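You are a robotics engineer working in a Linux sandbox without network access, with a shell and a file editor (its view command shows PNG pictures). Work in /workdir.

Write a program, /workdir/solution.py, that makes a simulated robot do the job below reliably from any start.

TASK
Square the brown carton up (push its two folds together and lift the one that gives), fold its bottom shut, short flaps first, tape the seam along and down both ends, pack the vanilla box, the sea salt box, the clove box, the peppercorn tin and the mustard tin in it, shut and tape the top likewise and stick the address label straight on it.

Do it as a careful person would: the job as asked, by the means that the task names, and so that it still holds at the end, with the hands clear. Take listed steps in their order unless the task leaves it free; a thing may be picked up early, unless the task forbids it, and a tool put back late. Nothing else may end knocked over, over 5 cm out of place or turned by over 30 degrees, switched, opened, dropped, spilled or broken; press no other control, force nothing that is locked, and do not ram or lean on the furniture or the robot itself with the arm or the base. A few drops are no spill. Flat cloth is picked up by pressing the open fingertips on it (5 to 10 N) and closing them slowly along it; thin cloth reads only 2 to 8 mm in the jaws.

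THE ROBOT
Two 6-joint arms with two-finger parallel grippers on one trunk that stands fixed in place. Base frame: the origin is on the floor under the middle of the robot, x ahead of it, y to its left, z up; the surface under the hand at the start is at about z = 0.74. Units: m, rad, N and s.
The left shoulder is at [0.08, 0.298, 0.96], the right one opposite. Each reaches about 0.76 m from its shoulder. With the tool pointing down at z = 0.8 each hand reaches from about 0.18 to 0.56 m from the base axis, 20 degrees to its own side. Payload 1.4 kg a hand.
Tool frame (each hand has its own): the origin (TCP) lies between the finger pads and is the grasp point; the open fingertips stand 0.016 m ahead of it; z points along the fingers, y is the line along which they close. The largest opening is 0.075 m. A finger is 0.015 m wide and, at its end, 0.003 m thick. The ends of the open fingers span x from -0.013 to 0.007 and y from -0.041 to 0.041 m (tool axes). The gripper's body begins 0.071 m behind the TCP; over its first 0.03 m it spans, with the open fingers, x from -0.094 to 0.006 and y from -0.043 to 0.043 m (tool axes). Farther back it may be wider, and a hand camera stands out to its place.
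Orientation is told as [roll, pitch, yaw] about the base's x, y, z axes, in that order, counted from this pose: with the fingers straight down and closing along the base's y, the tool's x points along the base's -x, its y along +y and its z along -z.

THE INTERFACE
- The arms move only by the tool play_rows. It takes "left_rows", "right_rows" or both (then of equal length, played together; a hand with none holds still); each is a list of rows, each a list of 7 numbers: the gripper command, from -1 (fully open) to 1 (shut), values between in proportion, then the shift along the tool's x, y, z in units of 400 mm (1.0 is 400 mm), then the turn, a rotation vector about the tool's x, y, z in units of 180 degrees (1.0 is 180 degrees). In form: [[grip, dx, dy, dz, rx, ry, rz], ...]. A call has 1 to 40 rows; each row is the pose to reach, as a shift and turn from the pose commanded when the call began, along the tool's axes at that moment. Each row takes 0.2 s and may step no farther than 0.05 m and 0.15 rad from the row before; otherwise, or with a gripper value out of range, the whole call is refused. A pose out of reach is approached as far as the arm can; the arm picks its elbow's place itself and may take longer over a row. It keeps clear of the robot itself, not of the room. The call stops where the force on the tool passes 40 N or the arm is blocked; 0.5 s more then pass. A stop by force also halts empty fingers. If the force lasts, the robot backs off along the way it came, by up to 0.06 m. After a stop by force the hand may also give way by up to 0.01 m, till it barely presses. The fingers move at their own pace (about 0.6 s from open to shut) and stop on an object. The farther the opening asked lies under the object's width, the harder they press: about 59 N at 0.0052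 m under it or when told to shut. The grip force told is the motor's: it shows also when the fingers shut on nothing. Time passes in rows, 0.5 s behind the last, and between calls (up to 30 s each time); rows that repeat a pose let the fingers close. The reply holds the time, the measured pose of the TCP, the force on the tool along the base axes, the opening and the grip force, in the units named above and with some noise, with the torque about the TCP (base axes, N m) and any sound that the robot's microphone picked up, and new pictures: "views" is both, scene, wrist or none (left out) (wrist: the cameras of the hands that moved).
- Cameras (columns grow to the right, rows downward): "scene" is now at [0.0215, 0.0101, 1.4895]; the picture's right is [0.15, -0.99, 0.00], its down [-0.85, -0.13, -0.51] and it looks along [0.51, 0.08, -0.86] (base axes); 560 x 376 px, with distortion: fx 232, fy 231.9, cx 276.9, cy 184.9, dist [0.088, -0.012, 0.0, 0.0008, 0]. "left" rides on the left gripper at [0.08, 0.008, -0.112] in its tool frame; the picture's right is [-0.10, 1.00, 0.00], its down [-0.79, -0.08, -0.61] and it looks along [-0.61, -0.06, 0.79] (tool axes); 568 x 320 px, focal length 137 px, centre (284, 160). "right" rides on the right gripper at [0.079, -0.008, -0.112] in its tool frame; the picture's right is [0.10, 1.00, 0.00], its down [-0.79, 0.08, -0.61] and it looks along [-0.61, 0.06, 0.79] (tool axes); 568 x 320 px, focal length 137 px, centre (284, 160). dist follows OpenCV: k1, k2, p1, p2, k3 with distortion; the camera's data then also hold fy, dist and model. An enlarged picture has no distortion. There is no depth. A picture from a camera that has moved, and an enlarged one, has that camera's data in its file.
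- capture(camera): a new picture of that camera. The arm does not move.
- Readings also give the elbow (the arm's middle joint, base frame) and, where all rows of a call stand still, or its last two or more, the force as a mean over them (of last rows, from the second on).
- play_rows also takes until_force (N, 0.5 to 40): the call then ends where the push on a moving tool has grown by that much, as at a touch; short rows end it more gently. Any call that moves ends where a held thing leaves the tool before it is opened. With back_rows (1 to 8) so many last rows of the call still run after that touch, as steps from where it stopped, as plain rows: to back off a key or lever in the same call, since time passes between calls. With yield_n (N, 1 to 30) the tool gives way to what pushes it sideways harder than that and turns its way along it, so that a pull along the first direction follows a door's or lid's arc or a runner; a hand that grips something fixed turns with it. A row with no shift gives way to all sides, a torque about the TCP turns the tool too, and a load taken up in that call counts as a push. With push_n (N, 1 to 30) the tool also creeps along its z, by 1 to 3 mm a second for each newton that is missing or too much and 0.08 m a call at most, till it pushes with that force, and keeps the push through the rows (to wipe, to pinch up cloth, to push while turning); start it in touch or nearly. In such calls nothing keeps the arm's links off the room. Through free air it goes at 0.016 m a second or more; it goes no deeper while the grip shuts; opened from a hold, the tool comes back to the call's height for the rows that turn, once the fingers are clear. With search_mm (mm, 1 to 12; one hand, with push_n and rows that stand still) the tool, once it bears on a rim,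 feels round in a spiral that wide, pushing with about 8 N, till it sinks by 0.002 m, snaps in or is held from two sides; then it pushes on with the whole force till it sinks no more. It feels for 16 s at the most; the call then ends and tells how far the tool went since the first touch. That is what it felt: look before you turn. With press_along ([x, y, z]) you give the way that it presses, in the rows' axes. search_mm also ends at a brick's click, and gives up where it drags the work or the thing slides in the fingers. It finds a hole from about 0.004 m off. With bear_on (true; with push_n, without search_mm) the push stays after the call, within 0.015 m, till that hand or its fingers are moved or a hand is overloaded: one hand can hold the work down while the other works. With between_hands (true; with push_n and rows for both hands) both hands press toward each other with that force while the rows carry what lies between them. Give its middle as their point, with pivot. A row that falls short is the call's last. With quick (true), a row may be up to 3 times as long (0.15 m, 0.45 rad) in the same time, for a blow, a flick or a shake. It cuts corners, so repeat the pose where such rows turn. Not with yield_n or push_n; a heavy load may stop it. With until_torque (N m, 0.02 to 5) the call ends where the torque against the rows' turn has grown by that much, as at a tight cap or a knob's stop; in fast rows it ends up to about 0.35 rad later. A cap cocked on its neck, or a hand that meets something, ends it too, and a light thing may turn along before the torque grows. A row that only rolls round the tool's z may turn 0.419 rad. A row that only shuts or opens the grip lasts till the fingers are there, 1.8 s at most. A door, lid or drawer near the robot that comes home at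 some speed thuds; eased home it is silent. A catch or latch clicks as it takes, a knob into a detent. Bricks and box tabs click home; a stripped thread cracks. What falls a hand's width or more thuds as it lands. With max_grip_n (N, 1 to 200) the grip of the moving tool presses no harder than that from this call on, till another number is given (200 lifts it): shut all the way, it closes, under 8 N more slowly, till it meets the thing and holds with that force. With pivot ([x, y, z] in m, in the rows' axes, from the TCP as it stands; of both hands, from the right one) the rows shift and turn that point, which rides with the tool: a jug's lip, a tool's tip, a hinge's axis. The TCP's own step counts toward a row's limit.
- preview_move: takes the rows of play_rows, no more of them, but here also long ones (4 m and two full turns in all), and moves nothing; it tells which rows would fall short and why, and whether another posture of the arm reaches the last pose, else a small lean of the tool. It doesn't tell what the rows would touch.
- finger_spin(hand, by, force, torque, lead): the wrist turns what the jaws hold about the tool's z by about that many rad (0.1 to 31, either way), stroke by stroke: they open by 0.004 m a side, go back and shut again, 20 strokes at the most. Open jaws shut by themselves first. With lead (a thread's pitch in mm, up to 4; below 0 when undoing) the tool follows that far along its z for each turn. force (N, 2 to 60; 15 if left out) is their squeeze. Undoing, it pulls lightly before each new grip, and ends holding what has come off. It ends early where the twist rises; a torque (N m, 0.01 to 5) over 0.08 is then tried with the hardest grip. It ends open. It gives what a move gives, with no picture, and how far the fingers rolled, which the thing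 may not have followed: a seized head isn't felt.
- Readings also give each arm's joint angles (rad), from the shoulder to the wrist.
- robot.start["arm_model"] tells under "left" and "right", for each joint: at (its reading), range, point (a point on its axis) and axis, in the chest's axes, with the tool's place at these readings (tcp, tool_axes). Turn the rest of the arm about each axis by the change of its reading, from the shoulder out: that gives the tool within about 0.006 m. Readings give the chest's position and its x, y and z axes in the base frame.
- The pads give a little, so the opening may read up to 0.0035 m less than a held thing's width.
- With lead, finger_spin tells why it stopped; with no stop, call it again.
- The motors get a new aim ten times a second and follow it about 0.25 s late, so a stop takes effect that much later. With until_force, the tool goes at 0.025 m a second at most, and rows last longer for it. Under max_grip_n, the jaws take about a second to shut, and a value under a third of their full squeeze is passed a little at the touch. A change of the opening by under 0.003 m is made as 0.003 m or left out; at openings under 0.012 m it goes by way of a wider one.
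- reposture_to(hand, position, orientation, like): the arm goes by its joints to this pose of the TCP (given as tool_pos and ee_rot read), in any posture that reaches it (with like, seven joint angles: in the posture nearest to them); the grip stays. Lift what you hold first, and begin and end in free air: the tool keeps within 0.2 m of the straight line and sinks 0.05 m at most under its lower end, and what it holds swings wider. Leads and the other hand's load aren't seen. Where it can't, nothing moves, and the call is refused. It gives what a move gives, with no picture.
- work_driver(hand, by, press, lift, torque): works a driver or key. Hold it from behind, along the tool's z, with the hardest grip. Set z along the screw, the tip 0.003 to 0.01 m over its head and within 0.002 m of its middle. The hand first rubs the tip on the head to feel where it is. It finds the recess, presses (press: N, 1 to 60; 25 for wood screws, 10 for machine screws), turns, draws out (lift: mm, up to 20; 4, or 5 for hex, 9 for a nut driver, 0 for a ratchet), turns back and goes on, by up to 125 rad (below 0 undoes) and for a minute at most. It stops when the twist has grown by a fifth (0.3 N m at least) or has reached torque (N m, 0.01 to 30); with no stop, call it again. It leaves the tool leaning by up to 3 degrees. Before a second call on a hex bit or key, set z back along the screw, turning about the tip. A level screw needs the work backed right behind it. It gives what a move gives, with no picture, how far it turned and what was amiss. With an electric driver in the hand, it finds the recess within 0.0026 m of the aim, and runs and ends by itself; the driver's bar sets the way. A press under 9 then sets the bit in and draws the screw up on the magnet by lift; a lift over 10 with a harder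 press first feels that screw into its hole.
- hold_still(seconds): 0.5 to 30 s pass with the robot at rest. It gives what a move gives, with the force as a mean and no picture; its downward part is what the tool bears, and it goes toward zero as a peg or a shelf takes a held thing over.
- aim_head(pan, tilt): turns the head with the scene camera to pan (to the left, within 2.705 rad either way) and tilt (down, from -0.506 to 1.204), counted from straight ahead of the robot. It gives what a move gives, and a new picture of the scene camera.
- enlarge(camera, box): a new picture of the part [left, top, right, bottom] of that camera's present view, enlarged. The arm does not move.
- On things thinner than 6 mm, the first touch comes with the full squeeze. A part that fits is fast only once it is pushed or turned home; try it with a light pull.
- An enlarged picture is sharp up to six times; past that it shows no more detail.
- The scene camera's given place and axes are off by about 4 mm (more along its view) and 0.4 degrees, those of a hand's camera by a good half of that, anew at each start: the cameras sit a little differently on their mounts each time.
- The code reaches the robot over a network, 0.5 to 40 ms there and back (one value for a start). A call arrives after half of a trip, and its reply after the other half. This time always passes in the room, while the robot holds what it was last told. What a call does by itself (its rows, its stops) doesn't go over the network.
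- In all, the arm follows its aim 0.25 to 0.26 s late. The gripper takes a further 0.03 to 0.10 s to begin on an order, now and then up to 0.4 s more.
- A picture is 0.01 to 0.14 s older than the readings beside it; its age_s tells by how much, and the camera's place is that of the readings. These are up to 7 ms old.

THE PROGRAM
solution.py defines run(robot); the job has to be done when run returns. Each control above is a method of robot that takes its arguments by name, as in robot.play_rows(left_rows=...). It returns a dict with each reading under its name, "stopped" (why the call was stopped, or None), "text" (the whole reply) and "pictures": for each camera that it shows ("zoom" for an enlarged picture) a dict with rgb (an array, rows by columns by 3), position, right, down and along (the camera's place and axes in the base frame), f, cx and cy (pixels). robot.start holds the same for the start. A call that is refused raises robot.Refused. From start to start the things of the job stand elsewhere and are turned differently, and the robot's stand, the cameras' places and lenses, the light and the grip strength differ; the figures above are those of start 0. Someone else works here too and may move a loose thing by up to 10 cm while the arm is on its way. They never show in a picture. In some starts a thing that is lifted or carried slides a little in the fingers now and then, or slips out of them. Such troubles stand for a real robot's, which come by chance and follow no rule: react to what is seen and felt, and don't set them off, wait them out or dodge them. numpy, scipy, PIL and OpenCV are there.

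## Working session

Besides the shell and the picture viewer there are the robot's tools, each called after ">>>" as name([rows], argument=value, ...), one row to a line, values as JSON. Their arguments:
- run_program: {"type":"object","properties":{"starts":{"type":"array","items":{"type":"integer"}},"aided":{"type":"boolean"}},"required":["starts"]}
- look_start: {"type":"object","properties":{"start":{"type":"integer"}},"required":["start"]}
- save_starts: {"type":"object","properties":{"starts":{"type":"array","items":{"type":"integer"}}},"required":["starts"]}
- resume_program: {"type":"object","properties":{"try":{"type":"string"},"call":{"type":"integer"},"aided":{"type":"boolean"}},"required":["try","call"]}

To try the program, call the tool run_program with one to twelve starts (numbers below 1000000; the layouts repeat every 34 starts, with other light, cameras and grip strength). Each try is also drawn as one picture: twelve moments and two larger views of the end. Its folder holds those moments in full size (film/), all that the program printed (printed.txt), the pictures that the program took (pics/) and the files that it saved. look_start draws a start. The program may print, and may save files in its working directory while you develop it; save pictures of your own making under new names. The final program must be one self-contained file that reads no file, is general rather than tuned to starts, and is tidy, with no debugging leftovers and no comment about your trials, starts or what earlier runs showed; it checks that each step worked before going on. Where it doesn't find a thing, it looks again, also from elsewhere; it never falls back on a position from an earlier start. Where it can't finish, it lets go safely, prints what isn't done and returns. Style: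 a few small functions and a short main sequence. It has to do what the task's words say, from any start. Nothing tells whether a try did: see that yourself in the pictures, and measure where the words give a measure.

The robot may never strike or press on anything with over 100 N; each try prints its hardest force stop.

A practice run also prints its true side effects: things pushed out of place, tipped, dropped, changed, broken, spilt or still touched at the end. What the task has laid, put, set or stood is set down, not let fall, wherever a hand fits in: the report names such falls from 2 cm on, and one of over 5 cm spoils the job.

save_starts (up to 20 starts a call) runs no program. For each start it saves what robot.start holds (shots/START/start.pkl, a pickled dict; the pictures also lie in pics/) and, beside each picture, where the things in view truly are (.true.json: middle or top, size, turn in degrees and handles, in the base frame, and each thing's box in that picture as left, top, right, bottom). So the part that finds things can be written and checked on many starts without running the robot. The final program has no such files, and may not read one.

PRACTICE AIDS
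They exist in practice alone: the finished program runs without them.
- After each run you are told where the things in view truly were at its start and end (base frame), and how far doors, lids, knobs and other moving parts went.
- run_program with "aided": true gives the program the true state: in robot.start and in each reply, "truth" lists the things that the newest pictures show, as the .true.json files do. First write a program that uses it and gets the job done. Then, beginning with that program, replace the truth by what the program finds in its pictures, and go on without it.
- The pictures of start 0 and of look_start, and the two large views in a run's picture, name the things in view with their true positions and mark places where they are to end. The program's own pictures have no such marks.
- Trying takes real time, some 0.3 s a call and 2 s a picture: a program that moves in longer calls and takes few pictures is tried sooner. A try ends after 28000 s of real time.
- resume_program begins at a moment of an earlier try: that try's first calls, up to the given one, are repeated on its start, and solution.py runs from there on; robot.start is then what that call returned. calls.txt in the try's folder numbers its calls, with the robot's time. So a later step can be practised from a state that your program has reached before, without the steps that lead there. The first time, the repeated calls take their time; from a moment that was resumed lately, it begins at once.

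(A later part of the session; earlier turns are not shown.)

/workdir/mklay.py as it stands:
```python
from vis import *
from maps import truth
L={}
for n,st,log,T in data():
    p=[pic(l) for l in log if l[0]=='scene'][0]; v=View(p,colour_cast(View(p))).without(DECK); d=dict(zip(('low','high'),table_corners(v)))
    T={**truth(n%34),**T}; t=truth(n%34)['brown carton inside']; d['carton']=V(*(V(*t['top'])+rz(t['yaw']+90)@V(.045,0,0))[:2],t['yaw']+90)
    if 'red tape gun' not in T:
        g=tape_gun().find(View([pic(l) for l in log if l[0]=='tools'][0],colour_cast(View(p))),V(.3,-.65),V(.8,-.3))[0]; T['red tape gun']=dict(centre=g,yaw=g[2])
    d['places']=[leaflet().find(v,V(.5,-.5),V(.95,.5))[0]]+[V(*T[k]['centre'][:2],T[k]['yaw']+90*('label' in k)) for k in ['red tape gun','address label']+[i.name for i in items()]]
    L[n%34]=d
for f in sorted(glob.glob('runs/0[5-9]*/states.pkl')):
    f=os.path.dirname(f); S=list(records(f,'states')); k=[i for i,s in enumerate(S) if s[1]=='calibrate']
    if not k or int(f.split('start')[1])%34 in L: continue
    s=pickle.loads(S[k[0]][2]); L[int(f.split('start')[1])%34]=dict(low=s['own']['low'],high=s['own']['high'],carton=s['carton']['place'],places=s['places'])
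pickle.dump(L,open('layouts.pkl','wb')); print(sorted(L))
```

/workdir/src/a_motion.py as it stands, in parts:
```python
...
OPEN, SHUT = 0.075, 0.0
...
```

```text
truly, at the end (base frame, m): brown carton middle [0.512, 0.054, 0.792], turned -39.0 degrees; vanilla box middle [0.459, 0.056, 0.76], turned 139.0 degrees; brown carton inside top [0.464, -0.006, 0.748], turned -39.0 degrees; sea salt box middle [0.424, 0.012, 0.767], turned -36.0 degrees; clove box middle [0.536, -0.017, 0.765], turned 142.0 degrees; peppercorn tin middle [0.502, -0.075, 0.767], turned -137.0 degrees; mustard tin middle [0.46, -0.041, 0.77], turned -38.0 degrees; address label middle [0.586, -0.212, 0.815], turned -98.0 degrees; brown carton back top flap middle [0.417, -0.067, 0.881], turned to -1.3 degrees (shut 90.0, open 0.0); brown carton left top flap middle [0.411, 0.037, 0.846], turned to 79.4 degrees (shut 90.0, open 0.0); red tape gun middle [0.514, -0.4, 0.769], turned 49.0 degrees; brown carton left wall middle [0.381, 0.06, 0.792], turned to 89.6 degrees (shut 90.0, open 0.0); brown carton front top flap middle [0.512, 0.053, 0.881], turned to 1.3 degrees (shut 90.0, open 0.0); brown carton back wall middle [0.417, -0.067, 0.792], turned to 90.4 degrees (shut 90.0, open 0.0); brown carton right top flap middle [0.519, -0.05, 0.846], turned to 79.5 degrees (shut 90.0, open 0.0); brown carton left bottom flap middle [0.411, 0.037, 0.745], turned to 89.7 degrees (shut 90.0, open 0.0)
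truly, parts that move: brown carton right top flap turns from 90 (shut) to 0 (open) degrees: -0 at the start, -46.9 to 132 on the way, 79.5 at the end; brown carton right wall turns from 90 (shut) to 0 (open) degrees: 2 at the start, 2 to 92.5 on the way, 89.6 at the end; brown carton back top flap turns from 90 (shut) to 0 (open) degrees: 0 at the start, -1.5 to 2 on the way, -1.3 at the end; brown carton back wall turns from 90 (shut) to 0 (open) degrees: 178 at the start, 45 to 178 on the way, 90.4 at the end; brown carton right bottom flap turns from 90 (shut) to 0 (open) degrees: -0 at the start, -0 to 152.7 on the way, 89.7 at the end; brown carton back bottom flap turns from 90 (shut) to 0 (open) degrees: 0 at the start, 0 to 90.5 on the way, 90 at the end; brown carton left bottom flap turns from 90 (shut) to 0 (open) degrees: 0 at the start, 0 to 153.3 on the way, 89.7 at the end; brown carton front bottom flap turns from 90 (shut) to 0 (open) degrees: 0 at the start, 0 to 90.5 on the way, 90 at the end
#415 1045s Trying again: the carton does not turn into place
#470 1156s Trying again: the carton does not turn into place
#525 1265s Trying again: the carton does not turn into place
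#580 1376s Stopped: the carton does not turn into place. Not done: shutting its top, taping its top, putting the tape gun back, sticking the label on.
#583 1382s END cpu 74 TRUE[ 0.464 -0.006  0.792] y51.4 up+z tilt0 sh90.4 bot ?,90,?,? top 1,79,-1,80

start 63: the program ran to its end; ended at 1078 s after 432 calls; force stops 0; side effects: none; picture: runs/056_start63/film.png
truly, at the start (base frame, m): vanilla box middle [0.502, 0.415, 0.753], turned -162.0 degrees; brown carton inside top [0.413, -0.013, 0.818], turned -65.0 degrees; sea salt box middle [0.545, 0.276, 0.76], turned 120.0 degrees; clove box middle [0.387, 0.179, 0.758], turned -87.0 degrees; peppercorn tin middle [0.375, 0.429, 0.76], turned -42.0 degrees; mustard tin middle [0.354, 0.299, 0.76], turned 111.0 degrees; address label middle [0.568, -0.308, 0.815], turned -100.0 degrees; red tape gun middle [0.493, -0.463, 0.769], turned -7.0 degrees; brown carton left bottom flap middle [0.363, -0.003, 0.748], turned to 0.0 degrees (shut 90.0, open 0.0); brown carton right bottom flap middle [0.454, -0.192, 0.744], turned to -0.0 degrees (shut 90.0, open 0.0); brown carton left wall middle [0.44, 0.034, 0.748], turned to 2.0 degrees (shut 90.0, open 0.0); brown carton back bottom flap middle [0.437, -0.167, 0.751], turned to 0.0 degrees (shut 90.0, open 0.0); brown carton front bottom flap middle [0.373, -0.032, 0.742], turned to 0.0 degrees (shut 90.0, open 0.0); label feeder middle [0.594, -0.313, 0.777], turned -100.0 degrees; brown carton left top flap middle [0.517, 0.07, 0.748], turned to 0.0 degrees (shut 90.0, open 0.0); brown carton front top flap middle [0.533, 0.045, 0.742], turned to 0.0 degrees (shut 90.0, open 0.0)
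truly, at the end (base frame, m): brown carton middle [0.524, 0.069, 0.792], turned -12.0 degrees; vanilla box middle [0.485, 0.042, 0.76], turned 168.0 degrees; brown carton inside top [0.509, -0.006, 0.748], turned -12.0 degrees; sea salt box middle [0.453, -0.016, 0.767], turned 164.0 degrees; clove box middle [0.583, 0.014, 0.765], turned -14.0 degrees; peppercorn tin middle [0.579, -0.05, 0.767], turned -56.0 degrees; mustard tin middle [0.525, -0.023, 0.766], turned 67.0 degrees; address label middle [0.568, -0.308, 0.815], turned -100.0 degrees; brown carton back top flap middle [0.495, -0.078, 0.881], turned to 5.9 degrees (shut 90.0, open 0.0); brown carton front top flap middle [0.524, 0.068, 0.881], turned to 1.6 degrees (shut 90.0, open 0.0); red tape gun middle [0.497, -0.479, 0.769], turned 40.0 degrees; brown carton left top flap middle [0.441, 0.008, 0.846], turned to 79.3 degrees (shut 90.0, open 0.0); brown carton back wall middle [0.494, -0.082, 0.792], turned to 90.4 degrees (shut 90.0, open 0.0); label feeder middle [0.594, -0.313, 0.777], turned -100.0 degrees; brown carton left wall middle [0.405, 0.015, 0.792], turned to 89.6 degrees (shut 90.0, open 0.0); brown carton left bottom flap middle [0.442, 0.007, 0.745], turned to 89.7 degrees (shut 90.0, open 0.0)
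truly, parts that move: brown carton left bottom flap turns from 90 (shut) to 0 (open) degrees: 0 at the start, 0 to 152.9 on the way, 89.7 at the end; brown carton right bottom flap turns from 90 (shut) to 0 (open) degrees: -0 at the start, -0 to 151.3 on the way, 89.7 at the end; brown carton left wall turns from 90 (shut) to 0 (open) degrees: 2 at the start, 2 to 135 on the way, 89.6 at the end; brown carton back bottom flap turns from 90 (shut) to 0 (open) degrees: 0 at the start, 0 to 90.4 on the way, 90 at the end; brown carton front bottom flap turns from 90 (shut) to 0 (open) degrees: 0 at the start, 0 to 90.5 on the way, 90 at the end; brown carton left top flap turns from 90 (shut) to 0 (open) degrees: 0 at the start, -48.2 to 131.8 on the way, 79.3 at the end; brown carton front top flap turns from 90 (shut) to 0 (open) degrees: 0 at the start, -0.3 to 11.9 on the way, 1.6 at the end; brown carton back wall turns from 90 (shut) to 0 (open) degrees: 178 at the start, 45 to 178 on the way, 90.4 at the end
#303 791s Trying again: the mustard tin is not where it was
#314 812s Trying again: the mustard tin is not where it was
#325 832s Trying again: the mustard tin is not where it was
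#429 1071s Stopped: the carton does not look as it should. Not done: taping its top, putting the tape gun back, sticking the label on.
#432 1078s END cpu 69 TRUE[ 0.509 -0.007  0.792] y78.4 up+z tilt0 sh90.4 bot ?,90,?,? top 2,79,6,?

start 64: the program ran to its end; ended at 204 s after 98 calls; force stops 0; side effects: pc cloves is still touched; picture: runs/056_start64/film.png
truly, at the start (base frame, m): vanilla box middle [0.63, 0.241, 0.753], turned 88.0 degrees; brown carton inside top [0.396, -0.007, 0.818], turned -90.0 degrees; sea salt box middle [0.624, 0.038, 0.76], turned -25.0 degrees; clove box middle [0.67, -0.112, 0.758], turned -67.0 degrees; peppercorn tin middle [0.475, 0.169, 0.76], turned 166.0 degrees; mustard tin middle [0.38, 0.342, 0.76], turned 124.0 degrees; address label middle [0.6, -0.375, 0.815], turned -90.0 degrees; red tape gun middle [0.494, -0.498, 0.769], turned 5.0 degrees; brown carton left bottom flap middle [0.356, 0.023, 0.748], turned to 0.0 degrees (shut 90.0, open 0.0); brown carton left wall middle [0.441, 0.023, 0.748], turned to 2.0 degrees (shut 90.0, open 0.0); brown carton front bottom flap middle [0.352, -0.007, 0.742], turned to 0.0 degrees (shut 90.0, open 0.0); brown carton left top flap middle [0.526, 0.023, 0.748], turned to 0.0 degrees (shut 90.0, open 0.0); brown carton front top flap middle [0.53, -0.007, 0.742], turned to 0.0 degrees (shut 90.0, open 0.0); label feeder middle [0.626, -0.375, 0.777], turned -90.0 degrees; brown carton right bottom flap middle [0.356, -0.187, 0.744], turned to -0.0 degrees (shut 90.0, open 0.0); brown carton right wall middle [0.441, -0.187, 0.744], turned to 2.0 degrees (shut 90.0, open 0.0)
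truly, at the end (base frame, m): vanilla box middle [0.5, 0.394, 0.753], turned 174.0 degrees; brown carton inside top [0.396, -0.007, 0.818], turned -90.0 degrees; sea salt box middle [0.34, 0.428, 0.76], turned 1.0 degrees; clove box middle [0.326, -0.314, 1.042], turned -75.0 degrees; peppercorn tin middle [0.483, 0.277, 0.76], turned 167.0 degrees; mustard tin middle [0.38, 0.342, 0.76], turned 124.0 degrees; address label middle [0.6, -0.375, 0.815], turned -90.0 degrees; brown carton back bottom flap middle [0.352, -0.157, 0.751], turned to 0.0 degrees (shut 90.0, open 0.0); brown carton back wall middle [0.441, -0.157, 0.751], turned to 178.0 degrees (shut 90.0, open 0.0); red tape gun middle [0.494, -0.498, 0.769], turned 5.0 degrees; brown carton back top flap middle [0.529, -0.157, 0.751], turned to 0.0 degrees (shut 90.0, open 0.0); brown carton left bottom flap middle [0.356, 0.023, 0.748], turned to 0.0 degrees (shut 90.0, open 0.0); label feeder middle [0.626, -0.375, 0.777], turned -90.0 degrees; brown carton left wall middle [0.441, 0.023, 0.748], turned to 2.0 degrees (shut 90.0, open 0.0); brown carton front bottom flap middle [0.352, -0.007, 0.742], turned to 0.0 degrees (shut 90.0, open 0.0)
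truly, parts that move: brown carton left bottom flap turns from 90 (shut) to 0 (open) degrees: 0 at the start, 0 to 0 on the way, 0 at the end; brown carton left wall turns from 90 (shut) to 0 (open) degrees: 2 at the start, 2 to 2 on the way, 2 at the end; brown carton front bottom flap turns from 90 (shut) to 0 (open) degrees: 0 at the start, 0 to 0 on the way, 0 at the end; brown carton left top flap turns from 90 (shut) to 0 (open) degrees: 0 at the start, 0 to 0 on the way, 0 at the end; brown carton front top flap turns from 90 (shut) to 0 (open) degrees: 0 at the start, 0 to 0 on the way, 0 at the end; brown carton right bottom flap turns from 90 (shut) to 0 (open) degrees: -0 at the start, -0 to -0 on the way, -0 at the end; brown carton right wall turns from 90 (shut) to 0 (open) degrees: 2 at the start, 2 to 2 on the way, 2 at the end; brown carton back bottom flap turns from 90 (shut) to 0 (open) degrees: 0 at the start, 0 to 0 on the way, 0 at the end
#63 136s Trying again: the hand did not get the sea salt box
#93 195s Stopped: -1.1333333333333333 is not a number from -1 to 1. Not done: looking over the table, squaring the carton, shutting its bottom, taping its bottom, packing it, shutting its top, taping its top, putting the tape gun back, sticking the label on.
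#97 204s END cpu 32 TRUE[ 0.441 -0.007  0.819] y0.0 up+y tilt0 sh178.0 bot 0,0,0,? top ?,?,0,?

start 65: the program ran to its end; ended at 734 s after 287 calls; force stops 0; side effects: none; picture: runs/056_start65/film.png
truly, at the start (base frame, m): vanilla box middle [0.415, 0.296, 0.753], turned 4.0 degrees; brown carton inside top [0.408, 0.099, 0.818], turned -98.0 degrees; sea salt box middle [0.549, 0.46, 0.76], turned -114.0 degrees; clove box middle [0.607, 0.283, 0.758], turned -12.0 degrees; peppercorn tin middle [0.439, 0.493, 0.76], turned 38.0 degrees; mustard tin middle [0.526, 0.338, 0.76], turned 10.0 degrees; address label middle [0.588, -0.199, 0.815], turned -93.0 degrees; brown carton back bottom flap middle [0.342, -0.043, 0.751], turned to 0.0 degrees (shut 90.0, open 0.0); brown carton front bottom flap middle [0.364, 0.106, 0.742], turned to 0.0 degrees (shut 90.0, open 0.0); brown carton back wall middle [0.43, -0.056, 0.751], turned to 178.0 degrees (shut 90.0, open 0.0); brown carton left bottom flap middle [0.372, 0.135, 0.748], turned to 0.0 degrees (shut 90.0, open 0.0); brown carton left wall middle [0.456, 0.122, 0.748], turned to 2.0 degrees (shut 90.0, open 0.0); brown carton back top flap middle [0.517, -0.069, 0.751], turned to 0.0 degrees (shut 90.0, open 0.0); brown carton left top flap middle [0.54, 0.11, 0.748], turned to 0.0 degrees (shut 90.0, open 0.0); label feeder middle [0.614, -0.201, 0.777], turned -93.0 degrees
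truly, at the end (base frame, m): brown carton middle [0.471, 0.059, 0.792], turned -85.0 degrees; vanilla box middle [0.559, 0.422, 0.753], turned 21.0 degrees; brown carton inside top [0.395, 0.053, 0.748], turned -85.0 degrees; sea salt box middle [0.33, 0.397, 0.76], turned -161.0 degrees; clove box middle [0.607, 0.283, 0.758], turned -12.0 degrees; peppercorn tin middle [0.439, 0.493, 0.76], turned 38.0 degrees; mustard tin middle [0.339, 0.58, 0.76], turned -78.0 degrees; address label middle [0.588, -0.199, 0.815], turned -93.0 degrees; brown carton left top flap middle [0.386, 0.157, 0.877], turned to -0.0 degrees (shut 90.0, open 0.0); brown carton left wall middle [0.386, 0.157, 0.792], turned to 88.1 degrees (shut 90.0, open 0.0); brown carton right top flap middle [0.403, -0.056, 0.877], turned to 0.0 degrees (shut 90.0, open 0.0); brown carton back top flap middle [0.319, 0.042, 0.881], turned to 0.9 degrees (shut 90.0, open 0.0); brown carton front top flap middle [0.471, 0.059, 0.881], turned to 0.0 degrees (shut 90.0, open 0.0); red tape gun middle [0.501, -0.396, 0.769], turned 50.0 degrees; brown carton left bottom flap middle [0.39, 0.119, 0.746], turned to 90.6 degrees (shut 90.0, open 0.0); brown carton right wall middle [0.403, -0.056, 0.792], turned to 88.1 degrees (shut 90.0, open 0.0)
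truly, parts that move: brown carton back bottom flap turns from 90 (shut) to 0 (open) degrees: 0 at the start, 0 to 90.4 on the way, 90.2 at the end; brown carton front bottom flap turns from 90 (shut) to 0 (open) degrees: 0 at the start, 0 to 90.5 on the way, 90.3 at the end; brown carton back wall turns from 90 (shut) to 0 (open) degrees: 178 at the start, 45 to 178 on the way, 91.9 at the end; brown carton left bottom flap turns from 90 (shut) to 0 (open) degrees: 0 at the start, 0 to 153.7 on the way, 90.6 at the end; brown carton left wall turns from 90 (shut) to 0 (open) degrees: 2 at the start, 2 to 135 on the way, 88.1 at the end; brown carton back top flap turns from 90 (shut) to 0 (open) degrees: 0 at the start, 0 to 2.3 on the way, 0.9 at the end; brown carton left top flap turns from 90 (shut) to 0 (open) degrees: 0 at the start, 0 to 0 on the way, -0 at the end; brown carton front top flap turns from 90 (shut) to 0 (open) degrees: 0 at the start, 0 to 6.2 on the way, 0 at the end
#94 196s Trying again: the folds did not give
#282 727s REACH right hand out of reach, approached as far as the arm can: row 10 (row 10: the arm would meet the other arm; short by 0.
#283 728s REACH right hand out of reach, approached as far as the arm can: row 1 (row 1: the arm would meet the other arm; short by 0.00
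#283 728s Trying again: out of reach
#284 728s STOP stopped in row 1 (left hand): the arm was blocked (arm near the other arm); the commanded pose is now the measured one
#284 728s Stopped: stopped in row 1 (left hand): the arm was blocked (arm near the other arm); the commanded pose is now the measured one. Not done: packing it, shutting its top, taping its top, putting the tape gun back, sticking the label on.
#287 734s END cpu 46 TRUE[0.394 0.053 0.792] y4.5 up+z tilt0 sh91.9 bot ?,91,?,? top 0,-0,1,0

start 67: the program ran to its end; ended at 929 s after 373 calls; force stops 0; side effects: none; picture: runs/056_start67/film.png
truly, at the start (base frame, m): vanilla box middle [0.555, 0.166, 0.753], turned 92.0 degrees; brown carton inside top [0.375, 0.001, 0.818], turned -108.0 degrees; sea salt box middle [0.55, 0.294, 0.76], turned -106.0 degrees; clove box middle [0.518, 0.382, 0.758], turned -30.0 degrees; peppercorn tin middle [0.428, 0.259, 0.76], turned 72.0 degrees; mustard tin middle [0.274, 0.202, 0.76], turned -22.0 degrees; address label middle [0.549, -0.302, 0.815], turned -95.0 degrees; red tape gun middle [0.437, -0.441, 0.769], turned -2.0 degrees; brown carton right bottom flap middle [0.281, -0.158, 0.744], turned to -0.0 degrees (shut 90.0, open 0.0); brown carton back wall middle [0.371, -0.155, 0.751], turned to 178.0 degrees (shut 90.0, open 0.0); label feeder middle [0.574, -0.304, 0.777], turned -95.0 degrees; brown carton back top flap middle [0.456, -0.182, 0.751], turned to 0.0 degrees (shut 90.0, open 0.0); brown carton back bottom flap middle [0.287, -0.128, 0.751], turned to 0.0 degrees (shut 90.0, open 0.0)
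truly, at the end (base frame, m): brown carton middle [0.46, -0.005, 0.792], turned -93.0 degrees; vanilla box middle [0.431, 0.028, 0.76], turned 86.0 degrees; sea salt box middle [0.368, 0.05, 0.767], turned -93.0 degrees; clove box middle [0.415, -0.067, 0.765], turned -94.0 degrees; peppercorn tin middle [0.348, -0.059, 0.767], turned 145.0 degrees; mustard tin middle [0.436, 0.458, 0.76], turned -120.0 degrees; address label middle [0.549, -0.302, 0.815], turned -95.0 degrees; brown carton right top flap middle [0.378, -0.128, 0.873], turned to -27.9 degrees (shut 90.0, open 0.0); brown carton left top flap middle [0.389, 0.119, 0.874], turned to -25.3 degrees (shut 90.0, open 0.0); brown carton right wall middle [0.378, -0.11, 0.792], turned to 87.6 degrees (shut 90.0, open 0.0); red tape gun middle [0.444, -0.447, 0.769], turned 40.0 degrees; brown carton left wall middle [0.389, 0.103, 0.792], turned to 87.6 degrees (shut 90.0, open 0.0); brown carton back top flap middle [0.307, -0.003, 0.881], turned to 0.3 degrees (shut 90.0, open 0.0); label feeder middle [0.575, -0.304, 0.777], turned -95.0 degrees; brown carton front top flap middle [0.46, -0.005, 0.881], turned to 0.0 degrees (shut 90.0, open 0.0); brown carton right bottom flap middle [0.379, -0.072, 0.746], turned to 89.9 degrees (shut 90.0, open 0.0)
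truly, parts that move: brown carton right bottom flap turns from 90 (shut) to 0 (open) degrees: -0 at the start, -0 to 152.8 on the way, 89.9 at the end; brown carton back wall turns from 90 (shut) to 0 (open) degrees: 178 at the start, 45 to 178 on the way, 92.4 at the end; brown carton back top flap turns from 90 (shut) to 0 (open) degrees: 0 at the start, -0.3 to 1.3 on the way, 0.3 at the end; brown carton back bottom flap turns from 90 (shut) to 0 (open) degrees: 0 at the start, 0 to 90.4 on the way, 90 at the end; brown carton left bottom flap turns from 90 (shut) to 0 (open) degrees: 0 at the start, 0 to 153.2 on the way, 89.9 at the end; brown carton left wall turns from 90 (shut) to 0 (open) degrees: 2 at the start, 2 to 135 on the way, 87.6 at the end; brown carton front bottom flap turns from 90 (shut) to 0 (open) degrees: 0 at the start, 0 to 90.4 on the way, 90.2 at the end; brown carton left top flap turns from 90 (shut) to 0 (open) degrees: 0 at the start, -46.8 to 0 on the way, -25.3 at the end
#368 920s STOP stopped in row 3 (left hand): the held thing left the tool; the commanded pose is now the measured one
#368 920s Trying again: stopped in row 3 (left hand): the held thing left the tool; the commanded pose is now the measured one
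#371 925s Stopped: the mustard tin slipped from the hand. Not done: packing it, shutting its top, taping its top, putting the tape gun back, sticking the label on.
#373 929s END cpu 60 TRUE[ 0.383 -0.001  0.793] y-3.0 up+z tilt0 sh92.4 bot ?,?,?,? top 0,-25,0,-28

start 44: the program ran to its end; ended at 1237 s after 529 calls; force stops 0; side effects: none; picture: runs/056_start44/film.png
truly, at the start (base frame, m): vanilla box middle [0.218, 0.292, 0.753], turned -88.0 degrees; brown carton inside top [0.395, 0.127, 0.818], turned -96.0 degrees; sea salt box middle [0.538, 0.361, 0.76], turned -83.0 degrees; clove box middle [0.442, 0.386, 0.758], turned 74.0 degrees; peppercorn tin middle [0.301, 0.286, 0.76], turned -102.0 degrees; mustard tin middle [0.357, 0.48, 0.76], turned -48.0 degrees; address label middle [0.4, -0.203, 0.815], turned -97.0 degrees; red tape gun middle [0.452, -0.383, 0.769], turned -6.0 degrees; label feeder middle [0.426, -0.206, 0.777], turned -97.0 degrees; brown carton left bottom flap middle [0.357, 0.161, 0.748], turned to 0.0 degrees (shut 90.0, open 0.0); brown carton left wall middle [0.442, 0.152, 0.748], turned to 2.0 degrees (shut 90.0, open 0.0); brown carton front bottom flap middle [0.351, 0.131, 0.742], turned to 0.0 degrees (shut 90.0, open 0.0); brown carton right bottom flap middle [0.337, -0.048, 0.744], turned to -0.0 degrees (shut 90.0, open 0.0); brown carton left top flap middle [0.527, 0.144, 0.748], turned to 0.0 degrees (shut 90.0, open 0.0); brown carton back bottom flap middle [0.336, -0.018, 0.751], turned to 0.0 degrees (shut 90.0, open 0.0); brown carton back wall middle [0.424, -0.027, 0.751], turned to 178.0 degrees (shut 90.0, open 0.0)
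truly, at the end (base frame, m): brown carton middle [0.497, 0.127, 0.792], turned 6.0 degrees; vanilla box middle [0.462, 0.086, 0.76], turned 3.0 degrees; brown carton inside top [0.505, 0.051, 0.748], turned 6.0 degrees; sea salt box middle [0.46, 0.033, 0.767], turned -175.0 degrees; clove box middle [0.564, 0.098, 0.765], turned 2.0 degrees; peppercorn tin middle [0.578, 0.05, 0.767], turned -96.0 degrees; mustard tin middle [0.525, 0.007, 0.771], turned -95.0 degrees; address label middle [0.394, -0.213, 0.815], turned -92.0 degrees; label feeder middle [0.42, -0.213, 0.777], turned -92.0 degrees; brown carton front top flap middle [0.498, 0.121, 0.881], turned to 8.9 degrees (shut 90.0, open 0.0); red tape gun middle [0.459, -0.404, 0.769], turned 59.0 degrees; brown carton left top flap middle [0.436, 0.043, 0.846], turned to 79.7 degrees (shut 90.0, open 0.0); brown carton back top flap middle [0.513, -0.021, 0.881], turned to 7.4 degrees (shut 90.0, open 0.0); brown carton left wall middle [0.399, 0.039, 0.792], turned to 89.9 degrees (shut 90.0, open 0.0); brown carton right top flap middle [0.574, 0.058, 0.846], turned to 79.7 degrees (shut 90.0, open 0.0); brown carton front bottom flap middle [0.501, 0.089, 0.742], turned to 90.0 degrees (shut 90.0, open 0.0)
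truly, parts that move: brown carton left bottom flap turns from 90 (shut) to 0 (open) degrees: 0 at the start, 0 to 150.6 on the way, 89.7 at the end; brown carton left wall turns from 90 (shut) to 0 (open) degrees: 2 at the start, 2 to 135 on the way, 89.9 at the end; brown carton front bottom flap turns from 90 (shut) to 0 (open) degrees: 0 at the start, 0 to 90.4 on the way, 90 at the end; brown carton right bottom flap turns from 90 (shut) to 0 (open) degrees: -0 at the start, -0 to 153.3 on the way, 89.7 at the end; brown carton left top flap turns from 90 (shut) to 0 (open) degrees: 0 at the start, -52.7 to 132 on the way, 79.7 at the end; brown carton back bottom flap turns from 90 (shut) to 0 (open) degrees: 0 at the start, 0 to 90.4 on the way, 90 at the end; brown carton back wall turns from 90 (shut) to 0 (open) degrees: 178 at the start, 45 to 178 on the way, 90.1 at the end; brown carton front top flap turns from 90 (shut) to 0 (open) degrees: 0 at the start, 0 to 23 on the way, 8.9 at the end
#101 216s Trying again: the folds did not give
#421 1058s STOP stopped in row 1 (right hand): the arm was blocked (hand on something outside); the commanded pose is now the measured one
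#422 1062s Trying again: stopped in row 1 (right hand): the arm was blocked (hand on something outside); the commanded pose is now the measured one
#460 1124s Trying again: the left hand is held up
#493 1176s Trying again: the left hand is held up
#526 1230s Stopped: the left hand is held up. Not done: shutting its top, taping its top, putting the tape gun back, sticking the label on.
#529 1237s END cpu 76 TRUE[0.505 0.05  0.793] y96.1 up+z tilt0 sh90.1 bot 90,?,?,? top 9,80,7,80

start 52: the program ran to its end; ended at 1317 s after 546 calls; force stops 0; side effects: none; picture: runs/056_start52/film.png
truly, at the start (base frame, m): vanilla box middle [0.41, 0.347, 0.753], turned -39.0 degrees; brown carton inside top [0.382, 0.138, 0.818], turned -132.0 degrees; sea salt box middle [0.405, 0.534, 0.76], turned 172.0 degrees; clove box middle [0.387, 0.449, 0.758], turned 69.0 degrees; peppercorn tin middle [0.275, 0.456, 0.76], turned 98.0 degrees; mustard tin middle [0.536, 0.431, 0.76], turned 40.0 degrees; address label middle [0.45, -0.212, 0.815], turned -88.0 degrees; red tape gun middle [0.456, -0.376, 0.769], turned -11.0 degrees; label feeder middle [0.476, -0.211, 0.777], turned -88.0 degrees; brown carton left bottom flap middle [0.372, 0.187, 0.748], turned to 0.0 degrees (shut 90.0, open 0.0); brown carton front bottom flap middle [0.349, 0.167, 0.742], turned to 0.0 degrees (shut 90.0, open 0.0); brown carton right top flap middle [0.358, -0.083, 0.744], turned to -0.0 degrees (shut 90.0, open 0.0); brown carton back top flap middle [0.381, -0.063, 0.751], turned to 0.0 degrees (shut 90.0, open 0.0); brown carton left wall middle [0.435, 0.131, 0.748], turned to 2.0 degrees (shut 90.0, open 0.0); brown carton right wall middle [0.295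, -0.026, 0.744], turned to 2.0 degrees (shut 90.0, open 0.0); brown carton back wall middle [0.315, -0.004, 0.751], turned to 178.0 degrees (shut 90.0, open 0.0)
truly, at the end (base frame, m): brown carton middle [0.485, 0.099, 0.792], turned -25.0 degrees; vanilla box middle [0.435, 0.082, 0.76], turned -23.0 degrees; brown carton inside top [0.452, 0.03, 0.748], turned -25.0 degrees; sea salt box middle [0.408, 0.034, 0.767], turned 157.0 degrees; clove box middle [0.529, 0.036, 0.765], turned -29.0 degrees; peppercorn tin middle [0.499, -0.029, 0.767], turned -2.0 degrees; mustard tin middle [0.466, 0.014, 0.772], turned -121.0 degrees; address label middle [0.45, -0.212, 0.815], turned -88.0 degrees; red tape gun middle [0.454, -0.378, 0.769], turned -12.0 degrees; label feeder middle [0.476, -0.211, 0.777], turned -88.0 degrees; brown carton left top flap middle [0.391, 0.058, 0.839], turned to 89.8 degrees (shut 90.0, open 0.0); brown carton left wall middle [0.356, 0.074, 0.792], turned to 89.1 degrees (shut 90.0, open 0.0); brown carton front top flap middle [0.469, 0.065, 0.843], turned to 89.9 degrees (shut 90.0, open 0.0); brown carton back wall middle [0.422, -0.041, 0.792], turned to 90.9 degrees (shut 90.0, open 0.0); brown carton back top flap middle [0.438, -0.007, 0.843], turned to 90.1 degrees (shut 90.0, open 0.0); brown carton left bottom flap middle [0.391, 0.058, 0.745], turned to 89.7 degrees (shut 90.0, open 0.0)
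truly, parts that move: brown carton left bottom flap turns from 90 (shut) to 0 (open) degrees: 0 at the start, 0 to 153.2 on the way, 89.7 at the end; brown carton front bottom flap turns from 90 (shut) to 0 (open) degrees: 0 at the start, 0 to 90.4 on the way, 89.5 at the end; brown carton right top flap turns from 90 (shut) to 0 (open) degrees: -0 at the start, -47.5 to 132 on the way, 89.8 at the end; brown carton back top flap turns from 90 (shut) to 0 (open) degrees: 0 at the start, -3.6 to 90.3 on the way, 90.1 at the end; brown carton left wall turns from 90 (shut) to 0 (open) degrees: 2 at the start, 2 to 135 on the way, 89.1 at the end; brown carton right wall turns from 90 (shut) to 0 (open) degrees: 2 at the start, 2 to 135 on the way, 89.1 at the end; brown carton back wall turns from 90 (shut) to 0 (open) degrees: 178 at the start, 45 to 178 on the way, 90.9 at the end; brown carton back bottom flap turns from 90 (shut) to 0 (open) degrees: 0 at the start, 0 to 90.4 on the way, 90 at the end
#303 754s Trying again: the vanilla box is not where it was
#546 1317s END cpu 77 TRUE[0.452 0.029 0.792] y65.1 up+z tilt0 sh90.9 bot ?,90,?,? top 90,90,90,?
```

```bash
cd /workdir
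python mklay.py 2>&1 | tail -1; grep -A60 "label_carton" runs/056_start52/log.txt | cut -c1-200 | head -30
```

```text
[0, 1, 2, 3, 4, 5, 6, 7, 8, 9, 10, 11, 12, 13, 14, 15, 16, 17, 18, 19, 20, 21, 22, 23, 24, 25, 26, 27, 28, 29, 30, 31, 32, 33]
#516 1253s label_carton
 #516 1253s steer [ 0.435  0.025 63.917]
  #518 1255s carton [ 0.455  0.025 63.916] sh91.1 high [90. 90. 90. 90.] met0.86  TRUE[0.466 0.03  0.792] y63.8 up+z tilt0 sh90.9 bot ?,90,?,? top 90,90,90,?
  #518 1255s spin [ 0.435  0.025 63.917] .
   #524 1267s end spin TRUE[0.452 0.029 0.793] y65.4 up+z tilt1 sh90.9 bot 90,?,90,? top 90,90,90,90
  #527 1274s carton [ 0.442  0.024 65.219] sh91.0 high [90. 90. 90. 90.] met0.86  TRUE[0.452 0.029 0.793] y65.5 up+z tilt1 sh90.9 bot ?,90,?,? top 90,90,90,?
  #527 1274s end steer TRUE[0.452 0.029 0.793] y65.5 up+z tilt1 sh90.9 bot ?,90,?,? top 90,90,90,?
 #527 1274s stick_label address label
  #527 1274s take_label address label
   #530 1278s sight True addr(-19,-4,-1) met0.86
   #534 1286s end take_label TRUE[0.452 0.029 0.793] y65.4 up+z tilt1 sh90.9 bot ?,?,90,? top ?,90,90,90
  #545 1316s end stick_label TRUE[0.452 0.029 0.792] y65.1 up+z tilt0 sh90.9 bot ?,90,?,? top 90,90,90,?
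 #545 1316s end label_carton TRUE[0.452 0.029 0.792] y65.1 up+z tilt0 sh90.9 bot ?,90,?,? top 90,90,90,?
#545 1316s let_go
 #546 1317s end let_go TRUE[0.452 0.029 0.792] y65.1 up+z tilt0 sh90.9 bot ?,90,?,? top 90,90,90,?
#546 1317s END cpu 77 TRUE[0.452 0.029 0.792] y65.1 up+z tilt0 sh90.9 bot ?,90,?,? top 90,90,90,?
```

View /workdir/runs/056_start52/film.png

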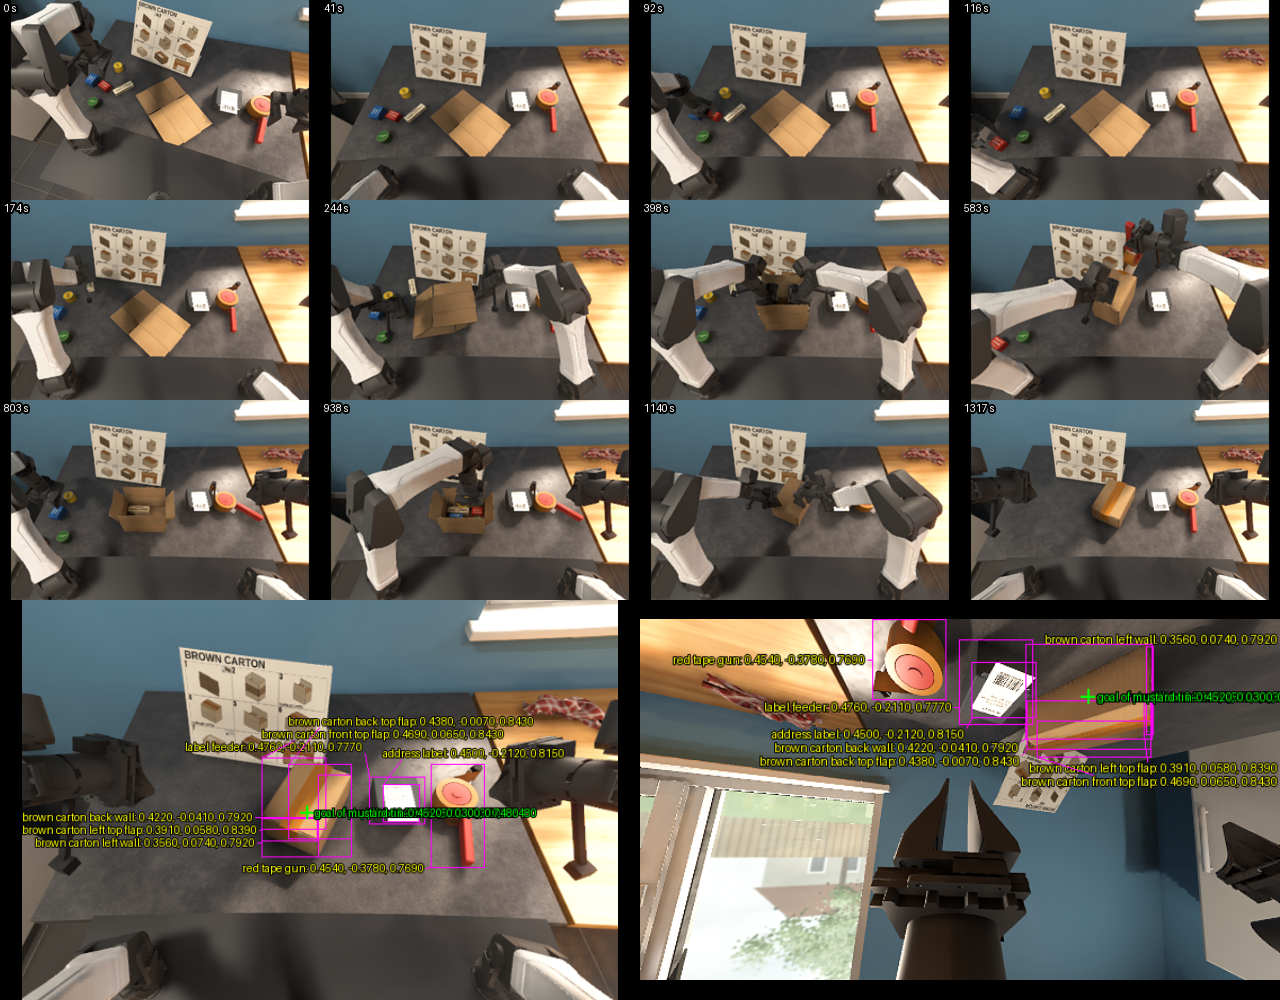

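```bash
cd /workdir && wc -l src/*.py && ls runs | tail -15
```

```text
   286 src/a_motion.py
   138 src/b_space.py
   223 src/c_sight.py
   149 src/d_things.py
   148 src/e_bench.py
    89 src/f_survey.py
   177 src/g_items.py
   254 src/h_carton.py
   117 src/i_flaps.py
   167 src/j_tape.py
    66 src/k_label.py
    96 src/l_main.py
   145 src/z_dev.py
  2055 total
055_start42
055_start46
055_start54
056_start44
056_start52
056_start55
056_start56
056_start57
056_start58
056_start59
056_start62
056_start63
056_start64
056_start65
056_start67
```

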